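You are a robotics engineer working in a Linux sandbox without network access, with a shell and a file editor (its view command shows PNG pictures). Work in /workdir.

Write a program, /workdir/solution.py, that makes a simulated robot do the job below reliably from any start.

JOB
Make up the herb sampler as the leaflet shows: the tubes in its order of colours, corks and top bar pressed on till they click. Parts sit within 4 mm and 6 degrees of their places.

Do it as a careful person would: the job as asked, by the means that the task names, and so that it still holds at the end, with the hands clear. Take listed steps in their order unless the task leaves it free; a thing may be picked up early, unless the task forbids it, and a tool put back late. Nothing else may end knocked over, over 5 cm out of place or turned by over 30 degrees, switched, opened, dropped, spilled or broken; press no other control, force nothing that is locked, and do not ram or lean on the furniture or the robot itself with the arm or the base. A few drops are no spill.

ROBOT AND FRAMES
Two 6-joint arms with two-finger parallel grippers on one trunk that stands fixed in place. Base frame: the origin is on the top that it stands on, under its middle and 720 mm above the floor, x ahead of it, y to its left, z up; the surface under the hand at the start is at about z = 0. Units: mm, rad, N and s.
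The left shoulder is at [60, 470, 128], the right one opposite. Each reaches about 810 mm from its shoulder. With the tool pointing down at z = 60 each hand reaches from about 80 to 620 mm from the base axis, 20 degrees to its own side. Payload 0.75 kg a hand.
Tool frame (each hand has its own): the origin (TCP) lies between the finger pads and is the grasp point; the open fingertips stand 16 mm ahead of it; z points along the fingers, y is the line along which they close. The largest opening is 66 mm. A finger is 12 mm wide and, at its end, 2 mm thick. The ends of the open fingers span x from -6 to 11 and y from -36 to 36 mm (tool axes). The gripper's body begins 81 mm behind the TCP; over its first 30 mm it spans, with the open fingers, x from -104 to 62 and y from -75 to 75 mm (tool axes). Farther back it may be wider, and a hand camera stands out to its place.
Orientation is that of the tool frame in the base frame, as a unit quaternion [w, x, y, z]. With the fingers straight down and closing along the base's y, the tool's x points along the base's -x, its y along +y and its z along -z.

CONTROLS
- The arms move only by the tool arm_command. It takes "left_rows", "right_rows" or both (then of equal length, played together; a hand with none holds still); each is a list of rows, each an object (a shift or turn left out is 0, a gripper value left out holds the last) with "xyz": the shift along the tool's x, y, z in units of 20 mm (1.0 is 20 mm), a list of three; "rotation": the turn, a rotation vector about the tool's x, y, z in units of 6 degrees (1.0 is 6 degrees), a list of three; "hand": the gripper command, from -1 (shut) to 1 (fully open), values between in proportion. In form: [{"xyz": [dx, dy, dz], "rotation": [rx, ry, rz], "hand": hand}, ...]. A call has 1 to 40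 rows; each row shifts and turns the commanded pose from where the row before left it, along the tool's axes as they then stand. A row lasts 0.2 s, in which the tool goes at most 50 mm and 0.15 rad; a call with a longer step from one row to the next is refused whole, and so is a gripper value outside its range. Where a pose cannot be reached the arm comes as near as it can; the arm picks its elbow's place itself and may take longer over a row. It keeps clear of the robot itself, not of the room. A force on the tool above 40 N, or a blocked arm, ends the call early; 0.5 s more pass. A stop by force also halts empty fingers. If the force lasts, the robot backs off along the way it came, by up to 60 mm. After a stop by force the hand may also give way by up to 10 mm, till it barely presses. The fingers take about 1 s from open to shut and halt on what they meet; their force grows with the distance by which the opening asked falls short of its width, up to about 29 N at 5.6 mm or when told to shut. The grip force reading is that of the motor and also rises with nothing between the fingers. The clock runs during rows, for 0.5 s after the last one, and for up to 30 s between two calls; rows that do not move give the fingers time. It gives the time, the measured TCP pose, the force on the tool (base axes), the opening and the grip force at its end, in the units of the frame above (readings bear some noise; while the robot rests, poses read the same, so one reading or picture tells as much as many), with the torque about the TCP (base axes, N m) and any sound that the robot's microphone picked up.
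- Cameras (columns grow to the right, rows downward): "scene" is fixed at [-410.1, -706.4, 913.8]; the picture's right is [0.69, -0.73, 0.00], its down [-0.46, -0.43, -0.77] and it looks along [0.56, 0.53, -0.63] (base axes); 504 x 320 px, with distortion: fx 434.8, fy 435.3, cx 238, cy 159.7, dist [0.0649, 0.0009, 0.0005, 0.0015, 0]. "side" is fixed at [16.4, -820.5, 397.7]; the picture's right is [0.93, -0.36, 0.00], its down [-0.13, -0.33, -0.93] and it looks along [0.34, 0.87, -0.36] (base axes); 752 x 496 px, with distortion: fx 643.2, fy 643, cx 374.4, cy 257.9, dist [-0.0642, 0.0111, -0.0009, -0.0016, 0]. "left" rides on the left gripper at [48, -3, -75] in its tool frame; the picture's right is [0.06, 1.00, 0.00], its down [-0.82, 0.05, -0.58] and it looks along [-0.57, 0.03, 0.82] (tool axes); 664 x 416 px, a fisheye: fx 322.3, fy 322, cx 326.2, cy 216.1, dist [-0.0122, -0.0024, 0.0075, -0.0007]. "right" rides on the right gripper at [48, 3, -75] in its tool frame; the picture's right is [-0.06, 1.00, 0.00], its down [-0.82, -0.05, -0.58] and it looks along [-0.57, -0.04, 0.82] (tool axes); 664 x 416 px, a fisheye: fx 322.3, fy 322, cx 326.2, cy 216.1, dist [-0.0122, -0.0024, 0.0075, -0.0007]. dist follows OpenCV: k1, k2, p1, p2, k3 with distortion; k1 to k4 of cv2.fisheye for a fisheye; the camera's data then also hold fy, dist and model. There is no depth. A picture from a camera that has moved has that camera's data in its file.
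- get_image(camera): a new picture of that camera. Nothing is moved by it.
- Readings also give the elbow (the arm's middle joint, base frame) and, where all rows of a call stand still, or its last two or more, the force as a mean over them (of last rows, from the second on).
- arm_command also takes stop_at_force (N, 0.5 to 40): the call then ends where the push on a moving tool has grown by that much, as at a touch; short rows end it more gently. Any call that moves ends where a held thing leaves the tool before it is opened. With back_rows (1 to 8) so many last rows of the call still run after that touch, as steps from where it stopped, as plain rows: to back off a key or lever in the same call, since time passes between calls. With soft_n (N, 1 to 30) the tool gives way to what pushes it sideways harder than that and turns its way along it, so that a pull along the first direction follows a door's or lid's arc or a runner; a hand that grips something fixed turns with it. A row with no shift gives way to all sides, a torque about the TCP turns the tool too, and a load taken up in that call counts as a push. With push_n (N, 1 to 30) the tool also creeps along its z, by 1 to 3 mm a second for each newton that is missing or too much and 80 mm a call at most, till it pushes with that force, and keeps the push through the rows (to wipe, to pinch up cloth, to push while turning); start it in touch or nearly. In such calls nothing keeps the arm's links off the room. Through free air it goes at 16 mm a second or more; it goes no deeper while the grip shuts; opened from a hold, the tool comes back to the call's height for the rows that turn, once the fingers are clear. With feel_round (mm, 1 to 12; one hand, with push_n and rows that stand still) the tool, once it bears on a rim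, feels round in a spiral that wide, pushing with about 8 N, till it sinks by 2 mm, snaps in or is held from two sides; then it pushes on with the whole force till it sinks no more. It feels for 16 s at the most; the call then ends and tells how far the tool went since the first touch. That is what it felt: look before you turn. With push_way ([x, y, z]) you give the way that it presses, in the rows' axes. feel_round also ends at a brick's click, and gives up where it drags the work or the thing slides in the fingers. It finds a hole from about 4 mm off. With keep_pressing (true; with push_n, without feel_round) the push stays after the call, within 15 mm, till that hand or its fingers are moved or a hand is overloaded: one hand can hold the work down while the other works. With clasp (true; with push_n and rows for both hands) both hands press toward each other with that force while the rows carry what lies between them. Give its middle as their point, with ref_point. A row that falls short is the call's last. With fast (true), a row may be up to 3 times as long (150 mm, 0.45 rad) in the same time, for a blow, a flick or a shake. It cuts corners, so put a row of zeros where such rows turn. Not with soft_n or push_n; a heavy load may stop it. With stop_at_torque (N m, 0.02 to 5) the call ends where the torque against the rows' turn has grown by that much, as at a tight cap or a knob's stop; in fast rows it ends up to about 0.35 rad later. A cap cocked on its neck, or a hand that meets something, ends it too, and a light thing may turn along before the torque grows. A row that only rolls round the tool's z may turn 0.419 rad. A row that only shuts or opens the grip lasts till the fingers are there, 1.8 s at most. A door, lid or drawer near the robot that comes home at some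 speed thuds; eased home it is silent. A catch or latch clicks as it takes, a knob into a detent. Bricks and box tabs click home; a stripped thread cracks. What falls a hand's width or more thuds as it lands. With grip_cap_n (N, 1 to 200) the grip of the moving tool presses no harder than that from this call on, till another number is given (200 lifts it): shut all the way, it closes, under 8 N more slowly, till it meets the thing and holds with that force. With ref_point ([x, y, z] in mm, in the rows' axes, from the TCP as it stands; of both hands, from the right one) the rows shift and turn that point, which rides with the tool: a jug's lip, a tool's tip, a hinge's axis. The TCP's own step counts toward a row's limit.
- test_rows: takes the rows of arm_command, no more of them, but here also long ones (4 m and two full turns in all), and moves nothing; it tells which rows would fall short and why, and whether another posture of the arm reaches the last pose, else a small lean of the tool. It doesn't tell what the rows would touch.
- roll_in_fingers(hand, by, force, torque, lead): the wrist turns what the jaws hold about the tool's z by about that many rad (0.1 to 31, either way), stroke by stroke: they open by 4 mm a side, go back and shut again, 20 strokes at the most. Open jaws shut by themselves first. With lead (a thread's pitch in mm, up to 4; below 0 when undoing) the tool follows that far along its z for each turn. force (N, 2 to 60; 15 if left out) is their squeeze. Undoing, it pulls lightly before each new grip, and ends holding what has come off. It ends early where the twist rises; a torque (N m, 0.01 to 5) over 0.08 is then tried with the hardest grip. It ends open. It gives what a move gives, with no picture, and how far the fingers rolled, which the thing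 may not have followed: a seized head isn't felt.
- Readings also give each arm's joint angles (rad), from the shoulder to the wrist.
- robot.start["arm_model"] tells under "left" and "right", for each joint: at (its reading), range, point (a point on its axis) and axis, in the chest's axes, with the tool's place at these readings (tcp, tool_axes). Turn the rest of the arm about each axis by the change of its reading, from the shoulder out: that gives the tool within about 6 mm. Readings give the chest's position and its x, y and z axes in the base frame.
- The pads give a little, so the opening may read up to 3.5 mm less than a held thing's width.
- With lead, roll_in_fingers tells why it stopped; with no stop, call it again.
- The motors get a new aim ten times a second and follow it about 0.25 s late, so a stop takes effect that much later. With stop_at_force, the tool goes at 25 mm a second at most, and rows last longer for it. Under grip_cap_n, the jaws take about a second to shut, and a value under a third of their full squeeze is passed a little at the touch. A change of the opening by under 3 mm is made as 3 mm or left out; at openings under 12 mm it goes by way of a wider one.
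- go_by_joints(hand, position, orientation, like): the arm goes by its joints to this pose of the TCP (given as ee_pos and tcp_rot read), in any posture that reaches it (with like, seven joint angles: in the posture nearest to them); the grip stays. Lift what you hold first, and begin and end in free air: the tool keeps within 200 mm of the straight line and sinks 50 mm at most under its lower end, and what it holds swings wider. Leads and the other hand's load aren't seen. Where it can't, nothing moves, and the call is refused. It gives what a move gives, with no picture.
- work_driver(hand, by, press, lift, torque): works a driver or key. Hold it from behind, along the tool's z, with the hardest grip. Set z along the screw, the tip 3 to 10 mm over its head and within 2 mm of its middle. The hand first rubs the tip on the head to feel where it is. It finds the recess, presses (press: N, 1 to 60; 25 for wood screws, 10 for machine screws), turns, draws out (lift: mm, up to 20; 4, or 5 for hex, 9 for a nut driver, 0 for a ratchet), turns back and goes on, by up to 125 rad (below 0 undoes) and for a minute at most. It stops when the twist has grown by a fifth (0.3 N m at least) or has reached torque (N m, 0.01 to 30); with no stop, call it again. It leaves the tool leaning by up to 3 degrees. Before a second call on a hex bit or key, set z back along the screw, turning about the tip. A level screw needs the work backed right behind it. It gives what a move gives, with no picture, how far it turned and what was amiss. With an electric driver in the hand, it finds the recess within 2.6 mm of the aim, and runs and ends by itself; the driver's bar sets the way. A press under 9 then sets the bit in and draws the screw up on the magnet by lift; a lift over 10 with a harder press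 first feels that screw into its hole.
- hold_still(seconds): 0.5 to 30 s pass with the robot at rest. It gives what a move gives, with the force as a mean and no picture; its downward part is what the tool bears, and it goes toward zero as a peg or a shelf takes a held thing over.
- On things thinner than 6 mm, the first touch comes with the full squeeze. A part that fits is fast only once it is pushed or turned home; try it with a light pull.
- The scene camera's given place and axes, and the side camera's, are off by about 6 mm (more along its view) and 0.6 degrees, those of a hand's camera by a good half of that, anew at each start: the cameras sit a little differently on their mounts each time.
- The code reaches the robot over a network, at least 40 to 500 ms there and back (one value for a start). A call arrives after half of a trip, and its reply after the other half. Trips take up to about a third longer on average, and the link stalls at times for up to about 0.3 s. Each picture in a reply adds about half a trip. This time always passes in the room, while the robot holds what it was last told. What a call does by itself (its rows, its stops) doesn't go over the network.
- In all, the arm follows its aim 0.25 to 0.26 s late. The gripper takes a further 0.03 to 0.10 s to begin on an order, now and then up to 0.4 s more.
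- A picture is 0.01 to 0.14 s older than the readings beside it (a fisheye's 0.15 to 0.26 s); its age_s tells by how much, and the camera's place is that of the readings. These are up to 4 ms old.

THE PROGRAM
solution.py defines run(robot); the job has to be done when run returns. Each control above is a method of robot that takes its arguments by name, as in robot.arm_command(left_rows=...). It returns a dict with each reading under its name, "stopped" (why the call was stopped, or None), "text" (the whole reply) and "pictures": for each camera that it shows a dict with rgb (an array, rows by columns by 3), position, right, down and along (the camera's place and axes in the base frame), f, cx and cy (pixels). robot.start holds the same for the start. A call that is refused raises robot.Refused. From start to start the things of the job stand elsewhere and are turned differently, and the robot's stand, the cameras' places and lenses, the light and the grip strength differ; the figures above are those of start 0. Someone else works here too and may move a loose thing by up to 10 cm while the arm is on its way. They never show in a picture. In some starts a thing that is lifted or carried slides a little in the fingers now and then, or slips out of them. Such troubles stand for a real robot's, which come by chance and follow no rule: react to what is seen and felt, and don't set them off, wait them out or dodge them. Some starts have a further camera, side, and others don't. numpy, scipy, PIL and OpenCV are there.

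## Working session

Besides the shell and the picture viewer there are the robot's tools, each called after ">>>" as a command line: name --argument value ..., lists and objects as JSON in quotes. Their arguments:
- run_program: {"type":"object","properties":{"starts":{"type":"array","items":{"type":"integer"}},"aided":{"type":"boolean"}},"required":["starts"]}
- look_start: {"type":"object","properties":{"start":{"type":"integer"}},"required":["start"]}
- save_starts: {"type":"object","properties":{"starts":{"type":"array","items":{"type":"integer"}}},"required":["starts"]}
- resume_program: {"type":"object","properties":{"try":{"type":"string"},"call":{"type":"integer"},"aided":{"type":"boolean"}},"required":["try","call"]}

Start 0 reads:
time_s: 0.0
left_ee_pos: [343.2, 88.5, 228.5]
left_tcp_rot: [-0.004, 0.0, 1.0, 0.007]
left_force: [0.0, 0.7, -1.6]
left_wrist_torque: [-0.05, 0.01, 0.03]
left_opening: 66.0
left_grasp_force: 0.1
left_joint angles: [0.932, 0.449, 0.0, 0.935, 0.0, 1.773, 0.93]
left_elbow: [169.0, 323.2, 373.1]
right_ee_pos: [317.7, -157.4, 275.1]
right_tcp_rot: [-0.003, -0.001, 1.0, -0.004]
right_force: [0.0, 0.0, 0.3]
right_wrist_torque: [0.02, 0.04, 0.01]
right_opening: 66.0
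right_grasp_force: 0.1
right_joint angles: [0.881, 0.187, 0.0, 1.173, 0.0, 1.794, 0.88]
right_elbow: [133.0, -382.0, 412.3]
chest position: [-0.0, -0.0, 128.1]
chest axes: [[1.0, 0.0, 0.0], [0.0, 1.0, 0.0], [0.0, 0.0, 1.0]]
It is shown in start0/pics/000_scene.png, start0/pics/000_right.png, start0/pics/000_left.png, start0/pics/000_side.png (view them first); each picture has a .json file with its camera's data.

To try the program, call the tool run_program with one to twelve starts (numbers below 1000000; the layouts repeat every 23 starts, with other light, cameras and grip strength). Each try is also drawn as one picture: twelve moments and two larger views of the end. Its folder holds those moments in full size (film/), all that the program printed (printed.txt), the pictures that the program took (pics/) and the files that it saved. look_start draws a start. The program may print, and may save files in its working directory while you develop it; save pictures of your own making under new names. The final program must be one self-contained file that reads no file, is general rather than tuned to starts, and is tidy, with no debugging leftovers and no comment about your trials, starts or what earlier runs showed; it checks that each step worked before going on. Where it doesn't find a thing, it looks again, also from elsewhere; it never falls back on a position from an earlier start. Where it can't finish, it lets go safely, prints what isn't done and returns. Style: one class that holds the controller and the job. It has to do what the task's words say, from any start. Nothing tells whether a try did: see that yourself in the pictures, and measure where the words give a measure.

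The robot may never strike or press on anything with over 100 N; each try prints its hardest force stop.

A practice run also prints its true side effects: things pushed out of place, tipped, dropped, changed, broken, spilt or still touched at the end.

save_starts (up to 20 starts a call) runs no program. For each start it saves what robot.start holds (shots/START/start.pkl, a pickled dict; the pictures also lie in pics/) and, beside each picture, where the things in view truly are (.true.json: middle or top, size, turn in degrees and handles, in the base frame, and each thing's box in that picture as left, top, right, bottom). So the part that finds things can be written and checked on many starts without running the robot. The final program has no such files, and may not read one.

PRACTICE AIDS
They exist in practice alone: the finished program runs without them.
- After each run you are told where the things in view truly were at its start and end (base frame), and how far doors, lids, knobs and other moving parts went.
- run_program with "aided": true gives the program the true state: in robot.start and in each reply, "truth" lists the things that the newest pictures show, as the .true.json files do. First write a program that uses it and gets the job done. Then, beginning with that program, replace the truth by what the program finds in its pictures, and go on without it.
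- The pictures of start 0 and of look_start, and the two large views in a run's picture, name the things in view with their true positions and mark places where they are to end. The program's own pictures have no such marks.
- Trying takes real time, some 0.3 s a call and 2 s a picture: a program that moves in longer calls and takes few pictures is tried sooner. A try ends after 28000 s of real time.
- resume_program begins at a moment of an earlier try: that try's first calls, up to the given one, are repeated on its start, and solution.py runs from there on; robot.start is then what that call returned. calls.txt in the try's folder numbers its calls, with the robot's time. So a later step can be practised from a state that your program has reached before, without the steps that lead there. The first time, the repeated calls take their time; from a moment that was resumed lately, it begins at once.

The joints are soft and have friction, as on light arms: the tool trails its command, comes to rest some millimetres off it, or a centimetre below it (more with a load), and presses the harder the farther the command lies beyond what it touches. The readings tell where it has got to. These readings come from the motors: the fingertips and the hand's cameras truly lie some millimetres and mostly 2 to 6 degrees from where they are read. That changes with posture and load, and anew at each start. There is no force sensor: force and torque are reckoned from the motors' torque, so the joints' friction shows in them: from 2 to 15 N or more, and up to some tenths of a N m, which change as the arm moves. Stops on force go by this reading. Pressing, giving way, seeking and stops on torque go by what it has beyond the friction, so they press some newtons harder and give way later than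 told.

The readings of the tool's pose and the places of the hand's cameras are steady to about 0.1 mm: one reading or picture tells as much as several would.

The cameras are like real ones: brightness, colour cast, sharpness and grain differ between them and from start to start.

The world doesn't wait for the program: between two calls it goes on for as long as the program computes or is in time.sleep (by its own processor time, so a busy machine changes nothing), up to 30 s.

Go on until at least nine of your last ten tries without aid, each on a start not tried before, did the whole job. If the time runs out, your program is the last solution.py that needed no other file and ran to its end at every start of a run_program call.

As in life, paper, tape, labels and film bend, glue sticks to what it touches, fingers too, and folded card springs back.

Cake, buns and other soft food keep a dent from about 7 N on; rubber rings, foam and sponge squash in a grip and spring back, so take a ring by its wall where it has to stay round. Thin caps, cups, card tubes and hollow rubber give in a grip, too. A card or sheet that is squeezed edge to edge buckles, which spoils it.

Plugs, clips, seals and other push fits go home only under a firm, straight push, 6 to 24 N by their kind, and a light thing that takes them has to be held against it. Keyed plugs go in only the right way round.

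```bash
cd /workdir; ls -laR . | head -50; cat start0/pics/*.json; nproc; free -g; python3 -c "import cv2, numpy, scipy; print(cv2.__version__, numpy.__version__, scipy.__version__)"
```

```text
.:
total 16
drwxr-xr-x  4 agent agent 4096 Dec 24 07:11 .
drwxr-xr-x 22 root  root  4096 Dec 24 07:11 ..
drwxr-xr-x  2 agent agent 4096 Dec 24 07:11 pics
drwxr-xr-x  3 agent agent 4096 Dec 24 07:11 start0

./pics:
total 8
drwxr-xr-x 2 agent agent 4096 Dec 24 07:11 .
drwxr-xr-x 4 agent agent 4096 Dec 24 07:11 ..

./start0:
total 12
drwxr-xr-x 3 agent agent 4096 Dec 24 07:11 .
drwxr-xr-x 4 agent agent 4096 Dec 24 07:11 ..
drwxr-xr-x 2 agent agent 4096 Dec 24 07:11 pics

./start0/pics:
total 1656
drwxr-xr-x 2 agent agent   4096 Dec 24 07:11 .
drwxr-xr-x 3 agent agent   4096 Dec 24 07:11 ..
-rw-r--r-- 1 agent agent    272 Jan  1  1970 000_left.json
-rw-r--r-- 1 agent agent 433867 Jan  1  1970 000_left.png
-rw-r--r-- 1 agent agent    274 Jan  1  1970 000_right.json
-rw-r--r-- 1 agent agent 376218 Jan  1  1970 000_right.png
-rw-r--r-- 1 agent agent    273 Jan  1  1970 000_scene.json
-rw-r--r-- 1 agent agent 285569 Jan  1  1970 000_scene.png
-rw-r--r-- 1 agent agent    274 Jan  1  1970 000_side.json
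-rw-r--r-- 1 agent agent 571288 Jan  1  1970 000_side.png
{"position": [297.1, 84.4, 303.0], "right": [-0.0594, 0.9982, 0.0133], "down": [0.8208, 0.0413, 0.5697], "along": [0.5681, 0.0448, -0.8218], "f": 322.3, "cx": 326.2, "cy": 216.1, "fy": 322.0, "dist": [-0.0122, -0.0024, 0.0075, -0.0007], "model": "fisheye", "age_s": 0.195}{"position": [270.5, -153.9, 349.6], "right": [0.0579, 0.9983, -0.0106], "down": [0.82, -0.0416, 0.5709], "along": [0.5695, -0.0418, -0.8209], "f": 322.3, "cx": 326.2, "cy": 216.1, "fy": 322.0, "dist": [-0.0122, -0.0024, 0.0075, -0.0007], "model": "fisheye", "age_s": 0.227}{"position": [-410.1, -706.4, 913.8], "right": [0.6871, -0.7266, 0.0], "down": [-0.4593, -0.4343, -0.7749], "along": [0.563, 0.5324, -0.6321], "f": 434.8, "cx": 238.0, "cy": 159.7, "fy": 435.3, "dist": [0.0649, 0.0009, 0.0005, 0.0015, 0], "model": "radial", "age_s": 0.119}{"position": [16.4, -820.5, 397.7], "right": [0.9331, -0.3597, 0.0], "down": [-0.1285, -0.3332, -0.9341], "along": [0.336, 0.8715, -0.3571], "f": 643.2, "cx": 374.4, "cy": 257.9, "fy": 643.0, "dist": [-0.0642, 0.0111, -0.0009, -0.0016, 0], "model": "radial", "age_s": 0.088}2
               total        used        free      shared  buff/cache   available
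Mem:               3           0           3           0           0           3
Swap:              0           0           0
4.12.0 2.3.5 1.16.1
```

View /workdir/start0/pics/000_scene.png

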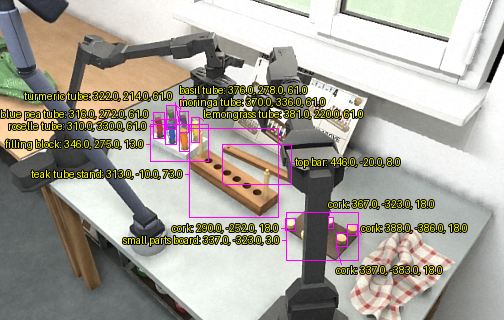

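View /workdir/start0/pics/000_right.png

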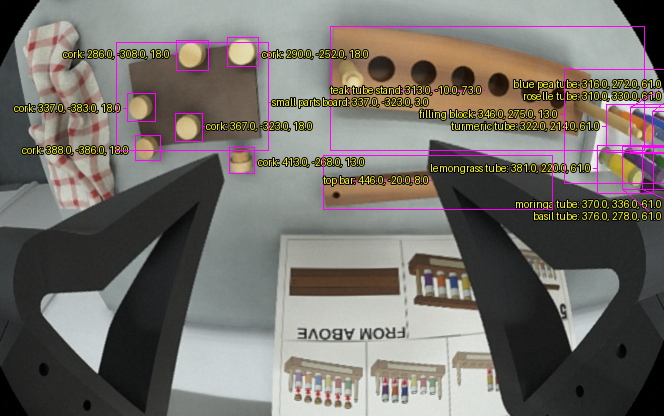

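View /workdir/start0/pics/000_left.png

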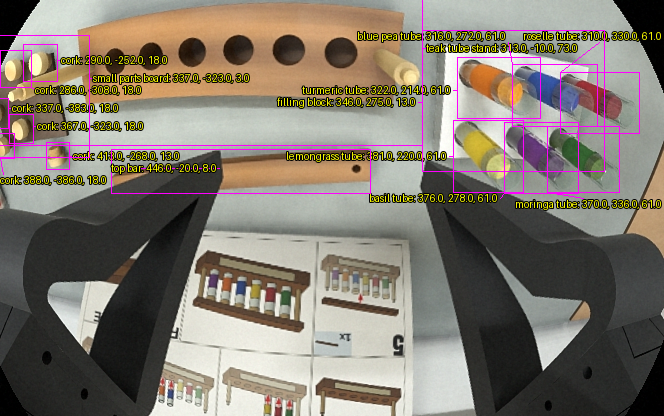

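View /workdir/start0/pics/000_side.png

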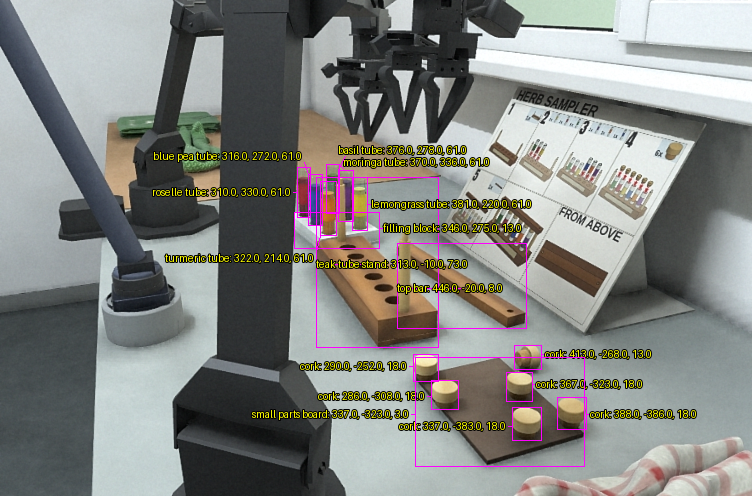

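>>> save_starts --starts '[0,1,2,3,4,5,6,7,8,9,10,11,12,13,14,15,16,17,18,19]'

```text
shots/0: start.pkl, pics/000_scene.true.json, pics/000_right.true.json, pics/000_left.true.json, pics/000_side.true.json
shots/1: start.pkl, pics/000_scene.true.json, pics/000_right.true.json, pics/000_left.true.json, pics/000_side.true.json
shots/2: start.pkl, pics/000_scene.true.json, pics/000_right.true.json, pics/000_left.true.json, pics/000_side.true.json
shots/3: start.pkl, pics/000_scene.true.json, pics/000_right.true.json, pics/000_left.true.json, pics/000_side.true.json
shots/4: start.pkl, pics/000_scene.true.json, pics/000_right.true.json, pics/000_left.true.json, pics/000_side.true.json
shots/5: start.pkl, pics/000_scene.true.json, pics/000_right.true.json, pics/000_left.true.json, pics/000_side.true.json
shots/6: start.pkl, pics/000_scene.true.json, pics/000_right.true.json, pics/000_left.true.json, pics/000_side.true.json
shots/7: start.pkl, pics/000_scene.true.json, pics/000_right.true.json, pics/000_left.true.json, pics/000_side.true.json
shots/8: start.pkl, pics/000_scene.true.json, pics/000_right.true.json, pics/000_left.true.json, pics/000_side.true.json
shots/9: start.pkl, pics/000_scene.true.json, pics/000_right.true.json, pics/000_left.true.json, pics/000_side.true.json
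shots/10: start.pkl, pics/000_scene.true.json, pics/000_right.true.json, pics/000_left.true.json, pics/000_side.true.json
shots/11: start.pkl, pics/000_scene.true.json, pics/000_right.true.json, pics/000_left.true.json, pics/000_side.true.json
shots/12: start.pkl, pics/000_scene.true.json, pics/000_right.true.json, pics/000_left.true.json, pics/000_side.true.json
shots/13: start.pkl, pics/000_scene.true.json, pics/000_right.true.json, pics/000_left.true.json, pics/000_side.true.json
shots/14: start.pkl, pics/000_scene.true.json, pics/000_right.true.json, pics/000_left.true.json, pics/000_side.true.json
shots/15: start.pkl, pics/000_scene.true.json, pics/000_right.true.json, pics/000_left.true.json, pics/000_side.true.json
shots/16: start.pkl, pics/000_scene.true.json, pics/000_right.true.json, pics/000_left.true.json, pics/000_side.true.json
shots/17: start.pkl, pics/000_scene.true.json, pics/000_right.true.json, pics/000_left.true.json, pics/000_side.true.json
shots/18: start.pkl, pics/000_scene.true.json, pics/000_right.true.json, pics/000_left.true.json, pics/000_side.true.json
shots/19: start.pkl, pics/000_scene.true.json, pics/000_right.true.json, pics/000_left.true.json, pics/000_side.true.json
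```

>>> look_start --start 1

```text
time_s: 0.0
left_ee_pos: [289.6, 204.4, 281.4]
left_tcp_rot: [-0.004, 0.001, 1.0, 0.005]
left_force: [-0.4, -0.2, 0.4]
left_wrist_torque: [0.02, -0.03, -0.02]
left_opening: 66.1
left_grasp_force: 0.1
left_joint angles: [0.857, -0.005, 0.0, 1.398, 0.0, 1.761, 0.855]
left_elbow: [98.0, 426.1, 428.1]
right_ee_pos: [350.0, -57.1, 227.4]
right_tcp_rot: [-0.004, -0.001, 1.0, -0.006]
right_force: [-2.1, -1.6, -0.9]
right_wrist_torque: [0.06, -0.03, 0.01]
right_opening: 66.1
right_grasp_force: 0.1
right_joint angles: [0.958, 0.609, 0.0, 0.665, 0.0, 1.881, 0.956]
right_elbow: [187.0, -288.9, 339.9]
chest position: [-0.0, -0.0, 128.1]
chest axes: [[1.0, 0.0, 0.0], [0.0, 1.0, 0.0], [0.0, 0.0, 1.0]]
pictures: runs/002_start1/pics/000_scene.png, runs/002_start1/pics/000_right.png, runs/002_start1/pics/000_left.png, runs/002_start1/pics/000_side.png
```

```bash
cd /workdir; ls -R shots/0 runs; cat shots/0/pics/000_scene.true.json; echo; python3 -c "
import pickle
s=pickle.load(open('shots/0/start.pkl','rb'))
for k,v in s.items():
    if k=='pictures':
        for c,p in v.items(): print(c,{a:(b.shape if a=='rgb' else b) for a,b in p.items()})
    else: print(k,v)
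"
```

```text
runs:
002_start1

runs/002_start1:
pics

runs/002_start1/pics:
000_left.json
000_left.png
000_right.json
000_right.png
000_scene.json
000_scene.png
000_side.json
000_side.png

shots/0:
pics
start.pkl

shots/0/pics:
000_left.json
000_left.png
000_left.true.json
000_right.json
000_right.png
000_right.true.json
000_scene.json
000_scene.png
000_scene.true.json
000_side.json
000_side.png
000_side.true.json
{"time_s": 0.0, "things": [{"name": "teak tube stand", "centre": [313.0, -10.0, 73.0], "size": [304.0, 80.0, 146.0], "yaw": 88.0, "tilt": 0, "foot_top_z": [0.0, 146.0], "box": [189, 128, 278, 217]}, {"name": "moringa tube", "centre": [370.0, 336.0, 61.0], "size": [25.0, 25.0, 110.0], "yaw": -84.0, "tilt": 0, "foot_top_z": [6.0, 116.0], "box": [166, 105, 175, 129]}, {"name": "roselle tube", "centre": [310.0, 330.0, 61.0], "size": [25.0, 25.0, 110.0], "yaw": -84.0, "tilt": 0, "foot_top_z": [6.0, 116.0], "box": [153, 112, 164, 138]}, {"name": "lemongrass tube", "centre": [381.0, 220.0, 61.0], "size": [25.0, 25.0, 110.0], "yaw": -84.0, "tilt": 0, "foot_top_z": [6.0, 116.0], "box": [191, 117, 199, 142]}, {"name": "blue pea tube", "centre": [316.0, 272.0, 61.0], "size": [25.0, 25.0, 110.0], "yaw": -84.0, "tilt": 0, "foot_top_z": [6.0, 116.0], "box": [165, 119, 176, 144]}, {"name": "turmeric tube", "centre": [322.0, 214.0, 61.0], "size": [25.0, 25.0, 110.0], "yaw": -84.0, "tilt": 0, "foot_top_z": [6.0, 116.0], "box": [179, 124, 189, 151]}, {"name": "basil tube", "centre": [376.0, 278.0, 61.0], "size": [25.0, 25.0, 110.0], "yaw": -84.0, "tilt": 0, "foot_top_z": [6.0, 116.0], "box": [179, 111, 188, 132]}, {"name": "cork", "centre": [290.0, -252.0, 18.0], "size": [27.0, 27.0, 23.0], "yaw": 151.0, "tilt": 0, "foot_top_z": [6.0, 29.0], "box": [285, 218, 295, 230]}, {"name":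 "cork", "centre": [286.0, -308.0, 18.0], "size": [27.0, 27.0, 23.0], "yaw": -117.0, "tilt": 0, "foot_top_z": [6.0, 29.0]}, {"name": "cork", "centre": [337.0, -383.0, 18.0], "size": [27.0, 27.0, 23.0], "yaw": 120.0, "tilt": 0, "foot_top_z": [6.0, 29.0], "box": [336, 233, 347, 246]}, {"name": "cork", "centre": [413.0, -268.0, 13.0], "size": [27.0, 27.0, 23.0], "yaw": -95.0, "tilt": 93, "foot_top_z": [-6.0, 33.0]}, {"name": "cork", "centre": [367.0, -323.0, 18.0], "size": [27.0, 27.0, 23.0], "yaw": 90.0, "tilt": 0, "foot_top_z": [6.0, 29.0], "box": [328, 217, 333, 228]}, {"name": "cork", "centre": [388.0, -386.0, 18.0], "size": [27.0, 27.0, 23.0], "yaw": -179.0, "tilt": 0, "foot_top_z": [6.0, 29.0], "box": [347, 224, 357, 235]}, {"name": "top bar", "centre": [446.0, -20.0, 8.0], "size": [304.0, 30.0, 16.0], "yaw": 96.0, "tilt": 0, "foot_top_z": [0.0, 16.0], "box": [222, 144, 291, 184]}, {"name": "filling block", "centre": [346.0, 275.0, 13.0], "size": [170.0, 110.0, 26.0], "yaw": -84.0, "tilt": 0, "foot_top_z": [0.0, 26.0], "box": [150, 124, 208, 161]}, {"name": "small parts board", "centre": [337.0, -323.0, 3.0], "size": [160.0, 110.0, 6.0], "yaw": -90.0, "tilt": 0, "foot_top_z": [0.0, 6.0], "box": [286, 212, 358, 260]}]}
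stopped None
text time_s: 0.0
left_ee_pos: [343.2, 88.5, 228.5]
left_tcp_rot: [-0.004, 0.0, 1.0, 0.007]
left_force: [0.0, 0.7, -1.6]
left_wrist_torque: [-0.05, 0.01, 0.03]
left_opening: 66.0
left_grasp_force: 0.1
left_joint angles: [0.932, 0.449, 0.0, 0.935, 0.0, 1.773, 0.93]
left_elbow: [169.0, 323.2, 373.1]
right_ee_pos: [317.7, -157.4, 275.1]
right_tcp_rot: [-0.003, -0.001, 1.0, -0.004]
right_force: [0.0, 0.0, 0.3]
right_wrist_torque: [0.02, 0.04, 0.01]
right_opening: 66.0
right_grasp_force: 0.1
right_joint angles: [0.881, 0.187, 0.0, 1.173, 0.0, 1.794, 0.88]
right_elbow: [133.0, -382.0, 412.3]
chest position: [-0.0, -0.0, 128.1]
chest axes: [[1.0, 0.0, 0.0], [0.0, 1.0, 0.0], [0.0, 0.0, 1.0]]
time_s 0.0
left_ee_pos [343.2, 88.5, 228.5]
left_tcp_rot [-0.004, 0.0, 1.0, 0.007]
left_force [0.0, 0.7, -1.6]
left_wrist_torque [-0.05, 0.01, 0.03]
left_opening 66.0
left_grasp_force 0.1
left_joint angles [0.932, 0.449, 0.0, 0.935, 0.0, 1.773, 0.93]
left_elbow [169.0, 323.2, 373.1]
right_ee_pos [317.7, -157.4, 275.1]
right_tcp_rot [-0.003, -0.001, 1.0, -0.004]
right_force [0.0, 0.0, 0.3]
right_wrist_torque [0.02, 0.04, 0.01]
right_opening 66.0
right_grasp_force 0.1
right_joint angles [0.881, 0.187, 0.0, 1.173, 0.0, 1.794, 0.88]
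right_elbow [133.0, -382.0, 412.3]
chest position [-0.0, -0.0, 128.1]
chest axes [[1.0, 0.0, 0.0], [0.0, 1.0, 0.0], [0.0, 0.0, 1.0]]
scene {'position': array([-410.1, -706.4,  913.8]), 'right': array([ 0.6871, -0.7266,  0.    ]), 'down': array([-0.4593, -0.4343, -0.7749]), 'along': array([ 0.563 ,  0.5324, -0.6321]), 'f': 434.8, 'cx': 238.0, 'cy': 159.7, 'fy': 435.3, 'dist': array([0.0649, 0.0009, 0.0005, 0.0015, 0.    ]), 'model': 'radial', 'age_s': 0.119, 'rgb': (320, 504, 3)}
right {'position': array([ 270.5, -153.9,  349.6]), 'right': array([ 0.0579,  0.9983, -0.0106]), 'down': array([ 0.82  , -0.0416,  0.5709]), 'along': array([ 0.5695, -0.0418, -0.8209]), 'f': 322.3, 'cx': 326.2, 'cy': 216.1, 'fy': 322.0, 'dist': array([-0.0122, -0.0024,  0.0075, -0.0007]), 'model': 'fisheye', 'age_s': 0.227, 'rgb': (416, 664, 3)}
left {'position': array([297.1,  84.4, 303. ]), 'right': array([-0.0594,  0.9982,  0.0133]), 'down': array([0.8208, 0.0413, 0.5697]), 'along': array([ 0.5681,  0.0448, -0.8218]), 'f': 322.3, 'cx': 326.2, 'cy': 216.1, 'fy': 322.0, 'dist': array([-0.0122, -0.0024,  0.0075, -0.0007]), 'model': 'fisheye', 'age_s': 0.195, 'rgb': (416, 664, 3)}
side {'position': array([  16.4, -820.5,  397.7]), 'right': array([ 0.9331, -0.3597,  0.    ]), 'down': array([-0.1285, -0.3332, -0.9341]), 'along': array([ 0.336 ,  0.8715, -0.3571]), 'f': 643.2, 'cx': 374.4, 'cy': 257.9, 'fy': 643.0, 'dist': array([-0.0642,  0.0111, -0.0009, -0.0016,  0.    ]), 'model': 'radial', 'age_s': 0.088, 'rgb': (496, 752, 3)}
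arm_model {'left': {'at': [0.93235, 0.44803, 0.0, 0.93602, -0.00052, 1.77378, 0.93078], 'range': [[-3.05433, 3.05433], [-1.81514, 1.22173], [0.0, 0.0], [0.03491, 3.10669], [-3.05433, 3.05433], [-1.8326, 2.19911], [-3.05433, 3.05433]], 'point': [[60.0, 470.0, -48.0], [60.0, 470.0, 0.0], [60.0, 470.0, 0.0], [169.5, 322.5, 244.6], [286.6, 164.7, 281.7], [345.1, 85.8, 300.3], [344.2, 87.2, 195.5]], 'axis': [[0.0, 0.0, -1.0], [0.803, 0.596, 0.0], [0.0, 0.0, 0.0], [0.803, 0.596, 0.0], [-0.5856, 0.789, -0.1855], [0.8029, 0.5961, 0.0004], [0.0094, -0.0135, 0.9999]], 'slides': [False, False, False, False, False, False, False], 'tcp': [343.3, 88.5, 100.6], 'tool_axes': [[-1.0, 0.0006, 0.0087], [0.0007, 0.9999, 0.0135], [-0.0087, 0.0135, -0.9999]]}, 'right': {'at': [0.88157, 0.18675, 0.0, 1.17286, -0.00017, 1.7942, 0.8793], 'range': [[-3.05433, 3.05433], [-1.81514, 1.22173], [0.0, 0.0], [0.03491, 3.10669], [-3.05433, 3.05433], [-1.8326, 2.19911], [-3.05433, 3.05433]], 'point': [[60.0, -470.0, -48.0], [60.0, -470.0, 0.0], [60.0, -470.0, 0.0], [132.6, -381.9, 283.8], [257.0, -230.9, 325.7], [319.1, -155.5, 346.7], [318.4, -156.5, 241.9]], 'axis': [[0.0, 0.0, 1.0], [-0.7718, 0.6359, 0.0], [0.0, 0.0, 0.0], [-0.7718, 0.6359, 0.0], [0.6218, 0.7546, 0.2096], [-0.7718, 0.6359, -0.0002], [-0.0076, -0.0096, -0.9999]], 'slides': [False, False, False, False, False, False, False], 'tcp': [317.7, -157.4, 146.9], 'tool_axes': [[-1.0, -0.0015, 0.0068], [-0.0016, 1.0, -0.0096], [-0.0068, -0.0096, -0.9999]]}}
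```

View /workdir/runs/002_start1/pics/000_side.png

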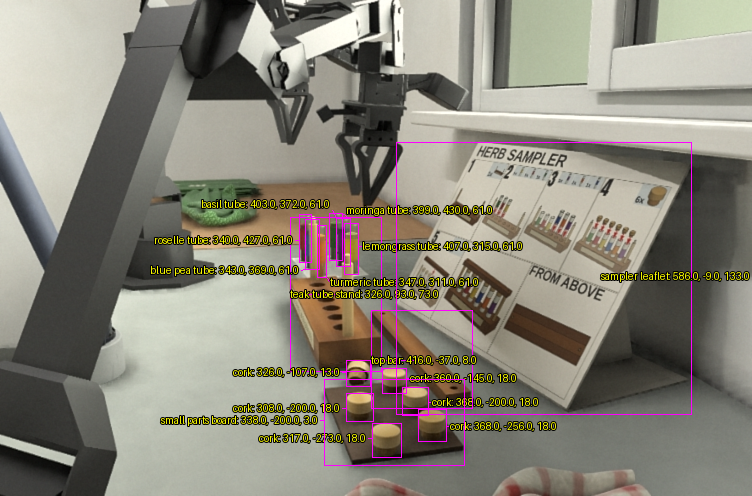

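>>> save_starts --starts '[20,21,22,23,24,46]'

```text
shots/20: start.pkl, pics/000_scene.true.json, pics/000_right.true.json, pics/000_left.true.json, pics/000_side.true.json
shots/21: start.pkl, pics/000_scene.true.json, pics/000_right.true.json, pics/000_left.true.json, pics/000_side.true.json
shots/22: start.pkl, pics/000_scene.true.json, pics/000_right.true.json, pics/000_left.true.json, pics/000_side.true.json
shots/23: start.pkl, pics/000_scene.true.json, pics/000_right.true.json, pics/000_left.true.json, pics/000_side.true.json
shots/24: start.pkl, pics/000_scene.true.json, pics/000_right.true.json, pics/000_left.true.json, pics/000_side.true.json
shots/46: start.pkl, pics/000_scene.true.json, pics/000_right.true.json, pics/000_left.true.json, pics/000_side.true.json
```

```bash
cd /workdir; mkdir -p dev; cat > dev/lay.py <<'E'
import json,glob,pickle,sys
for s in list(range(25))+[46]:
    th={}
    for f in glob.glob(f'shots/{s}/pics/*.true.json'):
        for t in json.load(open(f))['things']:
            th[(t['name'],tuple(t['centre']))]=t
    st=pickle.load(open(f'shots/{s}/start.pkl','rb'))
    print('==',s,list(st['pictures']),st['left_ee_pos'],st['right_ee_pos'], st['chest position'], st['arm_model']['left']['point'][1], st['arm_model']['right']['point'][1])
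    out=[]
    for k in sorted(th):
        t=th[k]
        out.append(f"{t['name'][:9]} {[int(x) for x in t['centre']]} y{int(t['yaw'])}"+(f" T{t['tilt']}" if t['tilt'] else '')+(f" {t['size']}" if s==0 or t['name'] in('teak tube stand',) else ''))
    print('; '.join(out))
E
python3 dev/lay.py
```

```text
== 0 ['scene', 'right', 'left', 'side'] [343.2, 88.5, 228.5] [317.7, -157.4, 275.1] [-0.0, -0.0, 128.1] [60.0, 470.0, 0.0] [60.0, -470.0, 0.0]
basil tub [376, 278, 61] y-84 [25.0, 25.0, 110.0]; blue pea  [316, 272, 61] y-84 [25.0, 25.0, 110.0]; cork [286, -308, 18] y-117 [27.0, 27.0, 23.0]; cork [290, -252, 18] y151 [27.0, 27.0, 23.0]; cork [337, -383, 18] y120 [27.0, 27.0, 23.0]; cork [367, -323, 18] y90 [27.0, 27.0, 23.0]; cork [388, -386, 18] y-179 [27.0, 27.0, 23.0]; cork [413, -268, 13] y-95 T93 [27.0, 27.0, 23.0]; filling b [346, 275, 13] y-84 [170.0, 110.0, 26.0]; lemongras [381, 220, 61] y-84 [25.0, 25.0, 110.0]; moringa t [370, 336, 61] y-84 [25.0, 25.0, 110.0]; roselle t [310, 330, 61] y-84 [25.0, 25.0, 110.0]; small par [337, -323, 3] y-90 [160.0, 110.0, 6.0]; teak tube [313, -10, 73] y88 [304.0, 80.0, 146.0]; top bar [446, -20, 8] y96 [304.0, 30.0, 16.0]; turmeric  [322, 214, 61] y-84 [25.0, 25.0, 110.0]
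== 1 ['scene', 'right', 'left', 'side'] [289.6, 204.4, 281.4] [350.0, -57.1, 227.4] [-0.0, -0.0, 128.1] [60.0, 470.0, 0.0] [60.0, -470.0, 0.0]
basil tub [403, 372, 61] y-86; blue pea  [343, 369, 61] y-86; cork [308, -200, 18] y90; cork [317, -273, 18] y-172; cork [326, -107, 13] y147 T70; cork [360, -145, 18] y16; cork [368, -256, 18] y90; cork [368, -200, 18] y90; lemongras [407, 315, 61] y-86; moringa t [399, 430, 61] y-86; roselle t [340, 427, 61] y-86; sampler l [586, -9, 133] y-79; small par [338, -200, 3] y-90; teak tube [326, 93, 73] y-90 [304.0, 80.0, 146.0]; top bar [416, -37, 8] y92; turmeric  [347, 311, 61] y-86
== 2 ['scene', 'right', 'left', 'side'] [317.0, 158.7, 229.2] [341.0, -94.9, 228.0] [-0.2, -0.0, 128.1] [60.0, 470.0, 0.0] [60.0, -470.0, 0.0]
basil tub [386, 371, 61] y-107; blue pea  [329, 389, 61] y-107; cork [277, -280, 12] y-164; cork [300, -150, 18] y-147; cork [330, -308, 13] y6 T93; cork [375, -200, 18] y90; cork [375, -144, 18] y90; cork [380, -259, 18] y-51; filling b [357, 380, 13] y-107; lemongras [368, 316, 61] y-107; moringa t [403, 427, 61] y-107; roselle t [346, 445, 61] y-107; small par [345, -200, 3] y-90; teak tube [345, 75, 73] y-94 [304.0, 80.0, 146.0]; top bar [447, 64, 8] y-86; turmeric  [311, 334, 61] y-107
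== 3 ['scene', 'right', 'left', 'side'] [330.4, 128.6, 228.5] [313.8, -163.7, 228.9] [-0.2, -0.1, 128.1] [60.0, 470.0, 0.0] [60.0, -470.0, 0.0]
basil tub [350, 319, 61] y-90; blue pea  [290, 319, 61] y-90; cork [294, -189, 18] y22; cork [313, -329, 18] y-135; cork [340, -263, 18] y-68; cork [365, -197, 18] y89; cork [378, -354, 13] y-22 T68; cork [408, -281, 12] y60; filling b [320, 319, 13] y-90; lemongras [350, 261, 61] y-90; moringa t [350, 377, 61] y-90; roselle t [290, 377, 61] y-90; small par [333, -252, 3] y-91; teak tube [334, 14, 73] y-87 [304.0, 80.0, 146.0]; top bar [441, 43, 8] y-89; turmeric  [290, 261, 61] y-90
== 4 ['scene', 'right', 'left', 'side'] [318.9, 154.8, 230.2] [338.7, -102.7, 228.8] [-0.1, 0.2, 128.2] [60.0, 470.0, 0.0] [60.0, -470.0, 0.0]
basil tub [385, 319, 61] y-110; blue pea  [328, 340, 61] y-110; cork [291, -264, 18] y76; cork [320, -227, 18] y173; cork [335, -158, 18] y69; cork [349, -279, 18] y76; cork [387, -157, 18] y65; cork [417, -214, 13] y75 T93; filling b [357, 329, 13] y-110; lemongras [365, 264, 61] y-110; moringa t [405, 373, 61] y-110; roselle t [348, 394, 61] y-110; small par [334, -217, 3] y-104; teak tube [273, 48, 73] y57 [304.0, 80.0, 146.0]; top bar [472, -7, 8] y-90; turmeric  [309, 285, 61] y-110
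== 5 ['scene', 'right', 'left', 'side'] [303.9, 182.9, 287.7] [335.7, -114.4, 256.5] [-0.0, 0.1, 127.8] [60.0, 470.0, 0.0] [60.0, -470.0, 0.0]
basil tub [384, 354, 61] y-71; blue pea  [327, 335, 61] y-71; cork [293, -142, 13] y5 T93; cork [326, -238, 18] y-174; cork [367, -145, 13] y175 T93; cork [372, -259, 18] y165; cork [379, -349, 13] y-6 T69; cork [426, -195, 14] y94 T93; filling b [355, 344, 13] y-71; lemongras [402, 299, 61] y-71; moringa t [365, 409, 61] y-71; roselle t [308, 390, 61] y-71; small par [347, -248, 3] y-93; teak tube [329, 44, 73] y-102 [304.0, 80.0, 146.0]; top bar [447, 20, 8] y-86; turmeric  [345, 280, 61] y-71
== 6 ['scene', 'right', 'left', 'side'] [332.6, 122.9, 230.0] [338.1, -106.1, 229.2] [-0.2, 0.1, 128.2] [60.0, 470.0, 0.0] [60.0, -470.0, 0.0]
basil tub [374, 322, 61] y-76; blue pea  [316, 308, 61] y-76; cork [311, -252, 18] y74; cork [313, -151, 13] y-126 T69; cork [341, -357, 13] y133 T67; cork [386, -336, 12] y39; cork [404, -170, 12] y163; cork [421, -264, 13] y-172 T69; filling b [345, 315, 13] y-76; lemongras [388, 266, 61] y-76; moringa t [360, 378, 61] y-76; roselle t [302, 364, 61] y-76; small par [340, -261, 3] y-106; teak tube [296, 50, 73] y-121 [304.0, 80.0, 146.0]; top bar [456, 30, 8] y-90; turmeric  [330, 251, 61] y-76
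== 7 ['scene', 'right', 'left', 'side'] [340.4, 97.1, 227.8] [361.7, -210.6, 229.1] [0.0, -0.1, 128.1] [60.0, 470.0, 0.0] [60.0, -470.0, 0.0]
basil tub [366, 269, 61] y-101; blue pea  [308, 281, 61] y-101; cork [272, -380, 12] y28; cork [308, -300, 18] y90; cork [315, -205, 13] y-57 T67; cork [364, -346, 18] y14; cork [368, -244, 18] y90; cork [369, -291, 18] y14; filling b [337, 275, 13] y-101; lemongras [355, 212, 61] y-101; moringa t [378, 326, 61] y-101; roselle t [319, 337, 61] y-101; small par [338, -300, 3] y-90; teak tube [328, -20, 73] y-90 [304.0, 80.0, 146.0]; top bar [443, -10, 8] y-76; turmeric  [296, 224, 61] y-101
== 8 ['scene', 'right', 'left', 'side'] [311.9, 167.3, 261.6] [282.0, -67.7, 282.1] [-0.1, 0.1, 127.9] [60.0, 470.0, 0.0] [60.0, -470.0, 0.0]
basil tub [394, 366, 61] y-95; blue pea  [334, 372, 61] y-95; cork [285, -147, 18] y-142; cork [308, -259, 18] y89; cork [308, -203, 18] y89; cork [352, -163, 18] y-3; cork [368, -204, 18] y89; cork [378, -314, 13] y178 T69; filling b [364, 369, 13] y-95; lemongras [389, 308, 61] y-95; moringa t [399, 424, 61] y-95; roselle t [339, 429, 61] y-95; small par [338, -203, 3] y-91; teak tube [317, 81, 73] y-81 [304.0, 80.0, 146.0]; top bar [432, 81, 8] y84; turmeric  [329, 314, 61] y-95
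== 9 ['scene', 'right', 'left', 'side'] [408.7, 291.7, 229.5] [350.8, -51.9, 226.9] [0.1, 0.1, 128.1] [60.0, 470.0, 0.0] [60.0, -470.0, 0.0]
basil tub [371, 391, 61] y-54; blue pea  [323, 356, 61] y-54; cork [285, -154, 18] y99; cork [322, -206, 18] y17; cork [323, -266, 18] y36; cork [344, -145, 18] y99; cork [372, -185, 18] y177; cork [374, -253, 18] y31; filling b [347, 374, 13] y-54; lemongras [405, 344, 61] y-54; moringa t [338, 438, 61] y-54; roselle t [289, 403, 61] y-54; small par [323, -205, 3] y-81; teak tube [330, 68, 73] y-81 [304.0, 80.0, 146.0]; top bar [446, 51, 8] y-90; turmeric  [356, 309, 61] y-54
== 10 ['scene', 'right', 'left', 'side'] [333.1, 121.5, 269.8] [365.7, -204.5, 230.6] [-0.1, 0.1, 128.0] [60.0, 470.0, 0.0] [60.0, -470.0, 0.0]
basil tub [353, 320, 61] y-90; blue pea  [293, 321, 61] y-90; cork [271, -319, 12] y17; cork [277, -186, 13] y-142 T69; cork [311, -260, 18] y16; cork [336, -344, 18] y174; cork [368, -215, 18] y95; cork [389, -257, 18] y72; lemongras [353, 262, 61] y-90; moringa t [353, 378, 61] y-90; roselle t [293, 379, 61] y-90; sampler l [602, -83, 133] y-95; small par [344, -273, 3] y-85; teak tube [349, 16, 73] y-95 [304.0, 80.0, 146.0]; top bar [441, 144, 8] y-92; turmeric  [293, 263, 61] y-90
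== 11 ['scene', 'right', 'left', 'side'] [406.3, 355.2, 262.9] [346.0, -74.4, 228.7] [0.1, 0.1, 128.0] [60.0, 470.0, 0.0] [60.0, -470.0, 0.0]
basil tub [351, 407, 61] y-89; blue pea  [291, 406, 61] y-89; cork [308, -200, 18] y90; cork [308, -144, 18] y90; cork [311, -297, 13] y-17 T68; cork [364, -209, 18] y135; cork [368, -256, 18] y90; cork [368, -144, 18] y90; filling b [321, 407, 13] y-89; lemongras [352, 349, 61] y-89; moringa t [350, 465, 61] y-89; roselle t [290, 464, 61] y-89; small par [338, -200, 3] y-90; teak tube [273, 106, 73] y100 [304.0, 80.0, 146.0]; top bar [449, -5, 8] y76; turmeric  [292, 348, 61] y-89
== 12 ['scene', 'right', 'left', 'side'] [330.1, 128.8, 229.5] [333.6, -118.7, 229.0] [0.2, 0.0, 128.0] [60.0, 470.0, 0.0] [60.0, -470.0, 0.0]
basil tub [397, 351, 61] y-82; blue pea  [337, 342, 61] y-82; cork [266, -176, 13] y93 T93; cork [308, -306, 18] y90; cork [320, -259, 18] y172; cork [366, -350, 14] y0 T93; cork [368, -250, 18] y90; cork [380, -173, 18] y-12; filling b [367, 346, 13] y-82; lemongras [405, 293, 61] y-82; moringa t [389, 408, 61] y-82; roselle t [329, 399, 61] y-82; small par [338, -250, 3] y-90; teak tube [306, 23, 73] y100 [304.0, 80.0, 146.0]; top bar [456, -126, 8] y-79; turmeric  [346, 285, 61] y-82
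== 13 ['scene', 'right', 'left', 'side'] [279.4, 79.4, 269.8] [294.3, -197.7, 280.4] [0.0, 0.0, 127.8] [60.0, 470.0, 0.0] [60.0, -470.0, 0.0]
basil tub [404, 268, 61] y-90; blue pea  [344, 268, 61] y-90; cork [269, -343, 12] y-176; cork [319, -399, 13] y-156 T68; cork [322, -231, 18] y-139; cork [368, -356, 18] y90; cork [368, -300, 18] y90; cork [368, -244, 18] y90; filling b [374, 268, 13] y-90; lemongras [404, 210, 61] y-90; moringa t [403, 326, 61] y-90; roselle t [343, 326, 61] y-90; small par [338, -300, 3] y-90; teak tube [330, -3, 73] y-89 [304.0, 80.0, 146.0]; top bar [446, -15, 8] y-97; turmeric  [344, 210, 61] y-90
== 14 ['scene', 'right', 'left', 'side'] [312.0, 169.2, 263.5] [328.7, -132.4, 228.0] [-0.2, 0.2, 128.1] [60.0, 470.0, 0.0] [60.0, -470.0, 0.0]
basil tub [363, 344, 61] y-88; blue pea  [303, 341, 61] y-88; cork [293, -284, 18] y-24; cork [296, -216, 18] y98; cork [312, -326, 18] y98; cork [355, -207, 18] y98; cork [371, -318, 18] y98; cork [383, -254, 18] y12; filling b [333, 343, 13] y-88; lemongras [366, 286, 61] y-88; moringa t [361, 402, 61] y-88; roselle t [301, 399, 61] y-88; small par [333, -267, 3] y-82; teak tube [340, 37, 73] y-92 [304.0, 80.0, 146.0]; top bar [444, 98, 8] y-83; turmeric  [306, 283, 61] y-88
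== 15 ['scene', 'right', 'left', 'side'] [316.0, 160.5, 228.9] [325.5, -139.3, 228.9] [-0.1, 0.0, 127.9] [60.0, 470.0, 0.0] [60.0, -470.0, 0.0]
basil tub [384, 350, 61] y-74; blue pea  [326, 334, 61] y-74; cork [290, -137, 13] y167 T93; cork [291, -240, 18] y83; cork [315, -341, 12] y-175; cork [341, -170, 18] y-165; cork [351, -248, 18] y83; cork [385, -303, 13] y107 T68; filling b [355, 342, 13] y-74; lemongras [400, 295, 61] y-74; moringa t [368, 406, 61] y-74; roselle t [310, 389, 61] y-74; small par [321, -244, 3] y-97; teak tube [324, 59, 73] y-85 [304.0, 80.0, 146.0]; top bar [444, 54, 8] y-86; turmeric  [343, 278, 61] y-74
== 16 ['scene', 'right', 'left', 'side'] [342.5, 91.8, 228.3] [359.1, -214.6, 229.9] [-0.0, 0.1, 128.0] [60.0, 470.0, 0.0] [60.0, -470.0, 0.0]
basil tub [373, 263, 61] y-105; blue pea  [316, 278, 61] y-105; cork [288, -317, 14] y-105 T93; cork [303, -214, 12] y95; cork [352, -351, 18] y168; cork [377, -391, 12] y-91; cork [401, -302, 18] y83; cork [407, -247, 18] y83; filling b [345, 270, 13] y-105; lemongras [359, 207, 61] y-105; moringa t [388, 319, 61] y-105; roselle t [330, 334, 61] y-105; small par [371, -299, 3] y-97; teak tube [286, -22, 73] y-65 [304.0, 80.0, 146.0]; top bar [439, 5, 8] y-94; turmeric  [301, 222, 61] y-105
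== 17 ['scene', 'right', 'left', 'side'] [310.7, 169.5, 229.1] [319.7, -152.5, 255.5] [0.2, 0.1, 128.1] [60.0, 470.0, 0.0] [60.0, -470.0, 0.0]
basil tub [380, 352, 61] y-63; blue pea  [327, 324, 61] y-63; cork [298, -356, 13] y2 T93; cork [308, -194, 18] y90; cork [320, -256, 18] y141; cork [368, -306, 18] y90; cork [377, -145, 13] y-18 T93; cork [413, -225, 14] y-78 T93; filling b [353, 338, 13] y-63; lemongras [406, 300, 61] y-63; moringa t [354, 403, 61] y-63; roselle t [300, 376, 61] y-63; small par [338, -250, 3] y-90; teak tube [352, 26, 73] y-102 [304.0, 80.0, 146.0]; top bar [463, -135, 8] y-87; turmeric  [353, 273, 61] y-63
== 18 ['scene', 'right', 'left', 'side'] [320.4, 150.7, 274.9] [341.5, -94.0, 228.8] [0.2, 0.0, 128.1] [60.0, 470.0, 0.0] [60.0, -470.0, 0.0]
basil tub [374, 334, 61] y-94; blue pea  [314, 338, 61] y-94; cork [255, -318, 13] y-89 T93; cork [294, -207, 18] y23; cork [310, -255, 18] y87; cork [372, -202, 18] y87; cork [386, -244, 18] y5; cork [410, -353, 13] y-131 T93; lemongras [370, 276, 61] y-94; moringa t [378, 391, 61] y-94; roselle t [318, 396, 61] y-94; sampler l [595, -35, 133] y-86; small par [340, -256, 3] y-93; teak tube [283, 67, 73] y-104 [304.0, 80.0, 146.0]; top bar [443, 13, 8] y-88; turmeric  [310, 280, 61] y-94
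== 19 ['scene', 'right', 'left', 'side'] [329.5, 129.5, 229.1] [315.7, -160.6, 229.2] [0.0, -0.1, 128.0] [60.0, 470.0, 0.0] [60.0, -470.0, 0.0]
basil tub [368, 315, 61] y-90; blue pea  [308, 315, 61] y-90; cork [269, -345, 13] y-70 T70; cork [287, -147, 12] y85; cork [303, -265, 18] y99; cork [362, -255, 18] y99; cork [366, -195, 18] y-34; cork [424, -341, 13] y54 T93; filling b [338, 315, 13] y-90; lemongras [368, 257, 61] y-90; moringa t [368, 373, 61] y-90; roselle t [308, 373, 61] y-90; small par [332, -260, 3] y-81; teak tube [327, 44, 73] y-94 [304.0, 80.0, 146.0]; top bar [443, 130, 8] y-87; turmeric  [308, 257, 61] y-90
== 20 ['scene', 'right', 'left', 'side'] [307.5, 177.0, 267.1] [317.1, -157.8, 229.2] [0.0, -0.1, 128.0] [60.0, 470.0, 0.0] [60.0, -470.0, 0.0]
basil tub [389, 352, 61] y-80; blue pea  [330, 342, 61] y-80; cork [287, -191, 18] y41; cork [301, -346, 13] y-2 T69; cork [337, -195, 18] y-78; cork [353, -294, 18] y4; cork [404, -313, 12] y161; cork [420, -198, 13] y82 T93; filling b [359, 347, 13] y-80; lemongras [399, 295, 61] y-80; moringa t [379, 409, 61] y-80; roselle t [320, 399, 61] y-80; small par [338, -250, 3] y-90; teak tube [354, 17, 73] y-92 [304.0, 80.0, 146.0]; top bar [435, 29, 8] y-89; turmeric  [340, 285, 61] y-80
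== 21 ['scene', 'right', 'left', 'side'] [311.7, 169.1, 229.4] [332.5, -121.6, 228.4] [-0.0, 0.2, 128.1] [60.0, 470.0, 0.0] [60.0, -470.0, 0.0]
basil tub [394, 331, 61] y-101; blue pea  [335, 342, 61] y-101; cork [281, -201, 18] y46; cork [305, -322, 18] y97; cork [361, -299, 18] y31; cork [361, -206, 18] y97; cork [375, -355, 13] y29 T68; cork [404, -254, 12] y11; filling b [364, 337, 13] y-101; lemongras [383, 274, 61] y-101; moringa t [405, 388, 61] y-101; roselle t [346, 399, 61] y-101; small par [338, -265, 3] y-83; teak tube [334, 23, 73] y-88 [304.0, 80.0, 146.0]; top bar [438, 32, 8] y-88; turmeric  [324, 285, 61] y-101
== 22 ['scene', 'right', 'left', 'side'] [342.1, 91.3, 227.6] [298.9, -190.6, 289.7] [-0.1, -0.0, 127.9] [60.0, 470.0, 0.0] [60.0, -470.0, 0.0]
basil tub [371, 271, 61] y-105; blue pea  [314, 287, 61] y-105; cork [264, -238, 13] y90 T93; cork [308, -356, 18] y90; cork [308, -300, 18] y90; cork [368, -300, 18] y90; cork [403, -385, 12] y-89; cork [410, -219, 13] y-63 T70; filling b [342, 279, 13] y-105; lemongras [357, 215, 61] y-105; moringa t [386, 327, 61] y-105; roselle t [328, 343, 61] y-105; sampler l [595, 17, 133] y-83; teak tube [335, -33, 73] y-93 [304.0, 80.0, 146.0]; top bar [422, -6, 8] y-88; turmeric  [299, 231, 61] y-105
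== 23 ['scene', 'right', 'left', 'side'] [332.4, 123.6, 228.9] [316.0, -160.1, 230.1] [0.2, 0.2, 128.1] [60.0, 470.0, 0.0] [60.0, -470.0, 0.0]
basil tub [376, 278, 61] y-84; blue pea  [316, 272, 61] y-84; cork [286, -308, 18] y-117; cork [290, -252, 18] y151; cork [337, -383, 18] y120; cork [367, -323, 18] y90; cork [388, -386, 18] y-179; cork [414, -268, 13] y-95 T93; filling b [346, 275, 13] y-84; lemongras [381, 220, 61] y-84; moringa t [370, 336, 61] y-84; roselle t [310, 330, 61] y-84; small par [337, -323, 3] y-90; teak tube [313, -10, 73] y88 [304.0, 80.0, 146.0]; top bar [446, -20, 8] y96; turmeric  [322, 214, 61] y-84
== 24 ['scene', 'right', 'left', 'side'] [296.4, 194.4, 298.5] [341.4, -95.0, 228.3] [-0.1, 0.0, 128.2] [60.0, 470.0, 0.0] [60.0, -470.0, 0.0]
basil tub [403, 372, 61] y-86; blue pea  [343, 369, 61] y-86; cork [308, -200, 18] y90; cork [317, -273, 18] y-172; cork [326, -107, 13] y147 T70; cork [360, -145, 18] y16; cork [368, -256, 18] y90; cork [368, -200, 18] y90; lemongras [407, 315, 61] y-86; moringa t [399, 430, 61] y-86; roselle t [340, 427, 61] y-86; sampler l [586, -9, 133] y-79; small par [338, -200, 3] y-90; teak tube [326, 93, 73] y-90 [304.0, 80.0, 146.0]; top bar [416, -37, 8] y92; turmeric  [347, 311, 61] y-86
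== 46 ['scene', 'right', 'left', 'side'] [348.6, 67.4, 249.2] [352.3, -225.9, 230.5] [-0.2, 0.2, 128.0] [60.0, 470.0, 0.0] [60.0, -470.0, 0.0]
basil tub [376, 278, 61] y-84; blue pea  [316, 272, 61] y-84; cork [286, -308, 18] y-117; cork [290, -252, 18] y151; cork [337, -383, 18] y120; cork [367, -323, 18] y90; cork [388, -386, 18] y-179; cork [413, -268, 13] y-95 T93; filling b [346, 275, 13] y-84; lemongras [381, 220, 61] y-84; moringa t [370, 336, 61] y-84; roselle t [310, 330, 61] y-84; small par [337, -323, 3] y-90; teak tube [313, -10, 73] y88 [304.0, 80.0, 146.0]; top bar [446, -20, 8] y96; turmeric  [322, 214, 61] y-84
```

```bash
cd /workdir; cat > dev/mont.py <<'E'
import sys,cv2,numpy as np
def mont(files,cols,scale,out,crop=None,labels=None):
    ims=[]
    for i,f in enumerate(files):
        im=cv2.imread(f) if isinstance(f,str) else f
        if crop: im=im[crop[1]:crop[3],crop[0]:crop[2]]
        im=cv2.resize(im,None,fx=scale,fy=scale,interpolation=cv2.INTER_CUBIC if scale>1 else cv2.INTER_AREA)
        lab=labels[i] if labels else (f[-28:] if isinstance(f,str) else str(i))
        cv2.putText(im,lab,(3,14),0,0.45,(0,255,255),1)
        ims.append(im)
    h=max(i.shape[0] for i in ims);w=max(i.shape[1] for i in ims)
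    rows=(len(ims)+cols-1)//cols
    M=np.zeros((rows*h,cols*w,3),np.uint8)
    for i,im in enumerate(ims):
        r,c=divmod(i,cols);M[r*h:r*h+im.shape[0],c*w:c*w+im.shape[1]]=im
    cv2.imwrite(out,M)
if __name__=='__main__':
    out,cols,scale=sys.argv[1],int(sys.argv[2]),float(sys.argv[3])
    fs=sys.argv[4:];crop=None
    if fs[0].startswith('crop='):
        crop=[int(x) for x in fs[0][5:].split(',')];fs=fs[1:]
    mont(fs,cols,scale,out,crop)
E
python3 dev/mont.py /tmp/a.png 2 2.2 crop=400,70,752,400 shots/{0,1,2,3}/pics/000_side.png
python3 dev/mont.py /tmp/b.png 2 1.2 shots/{0,4,5,6}/pics/000_left.png  shots/{5,6}/pics/000_right.png
```

```text
(no output)
```

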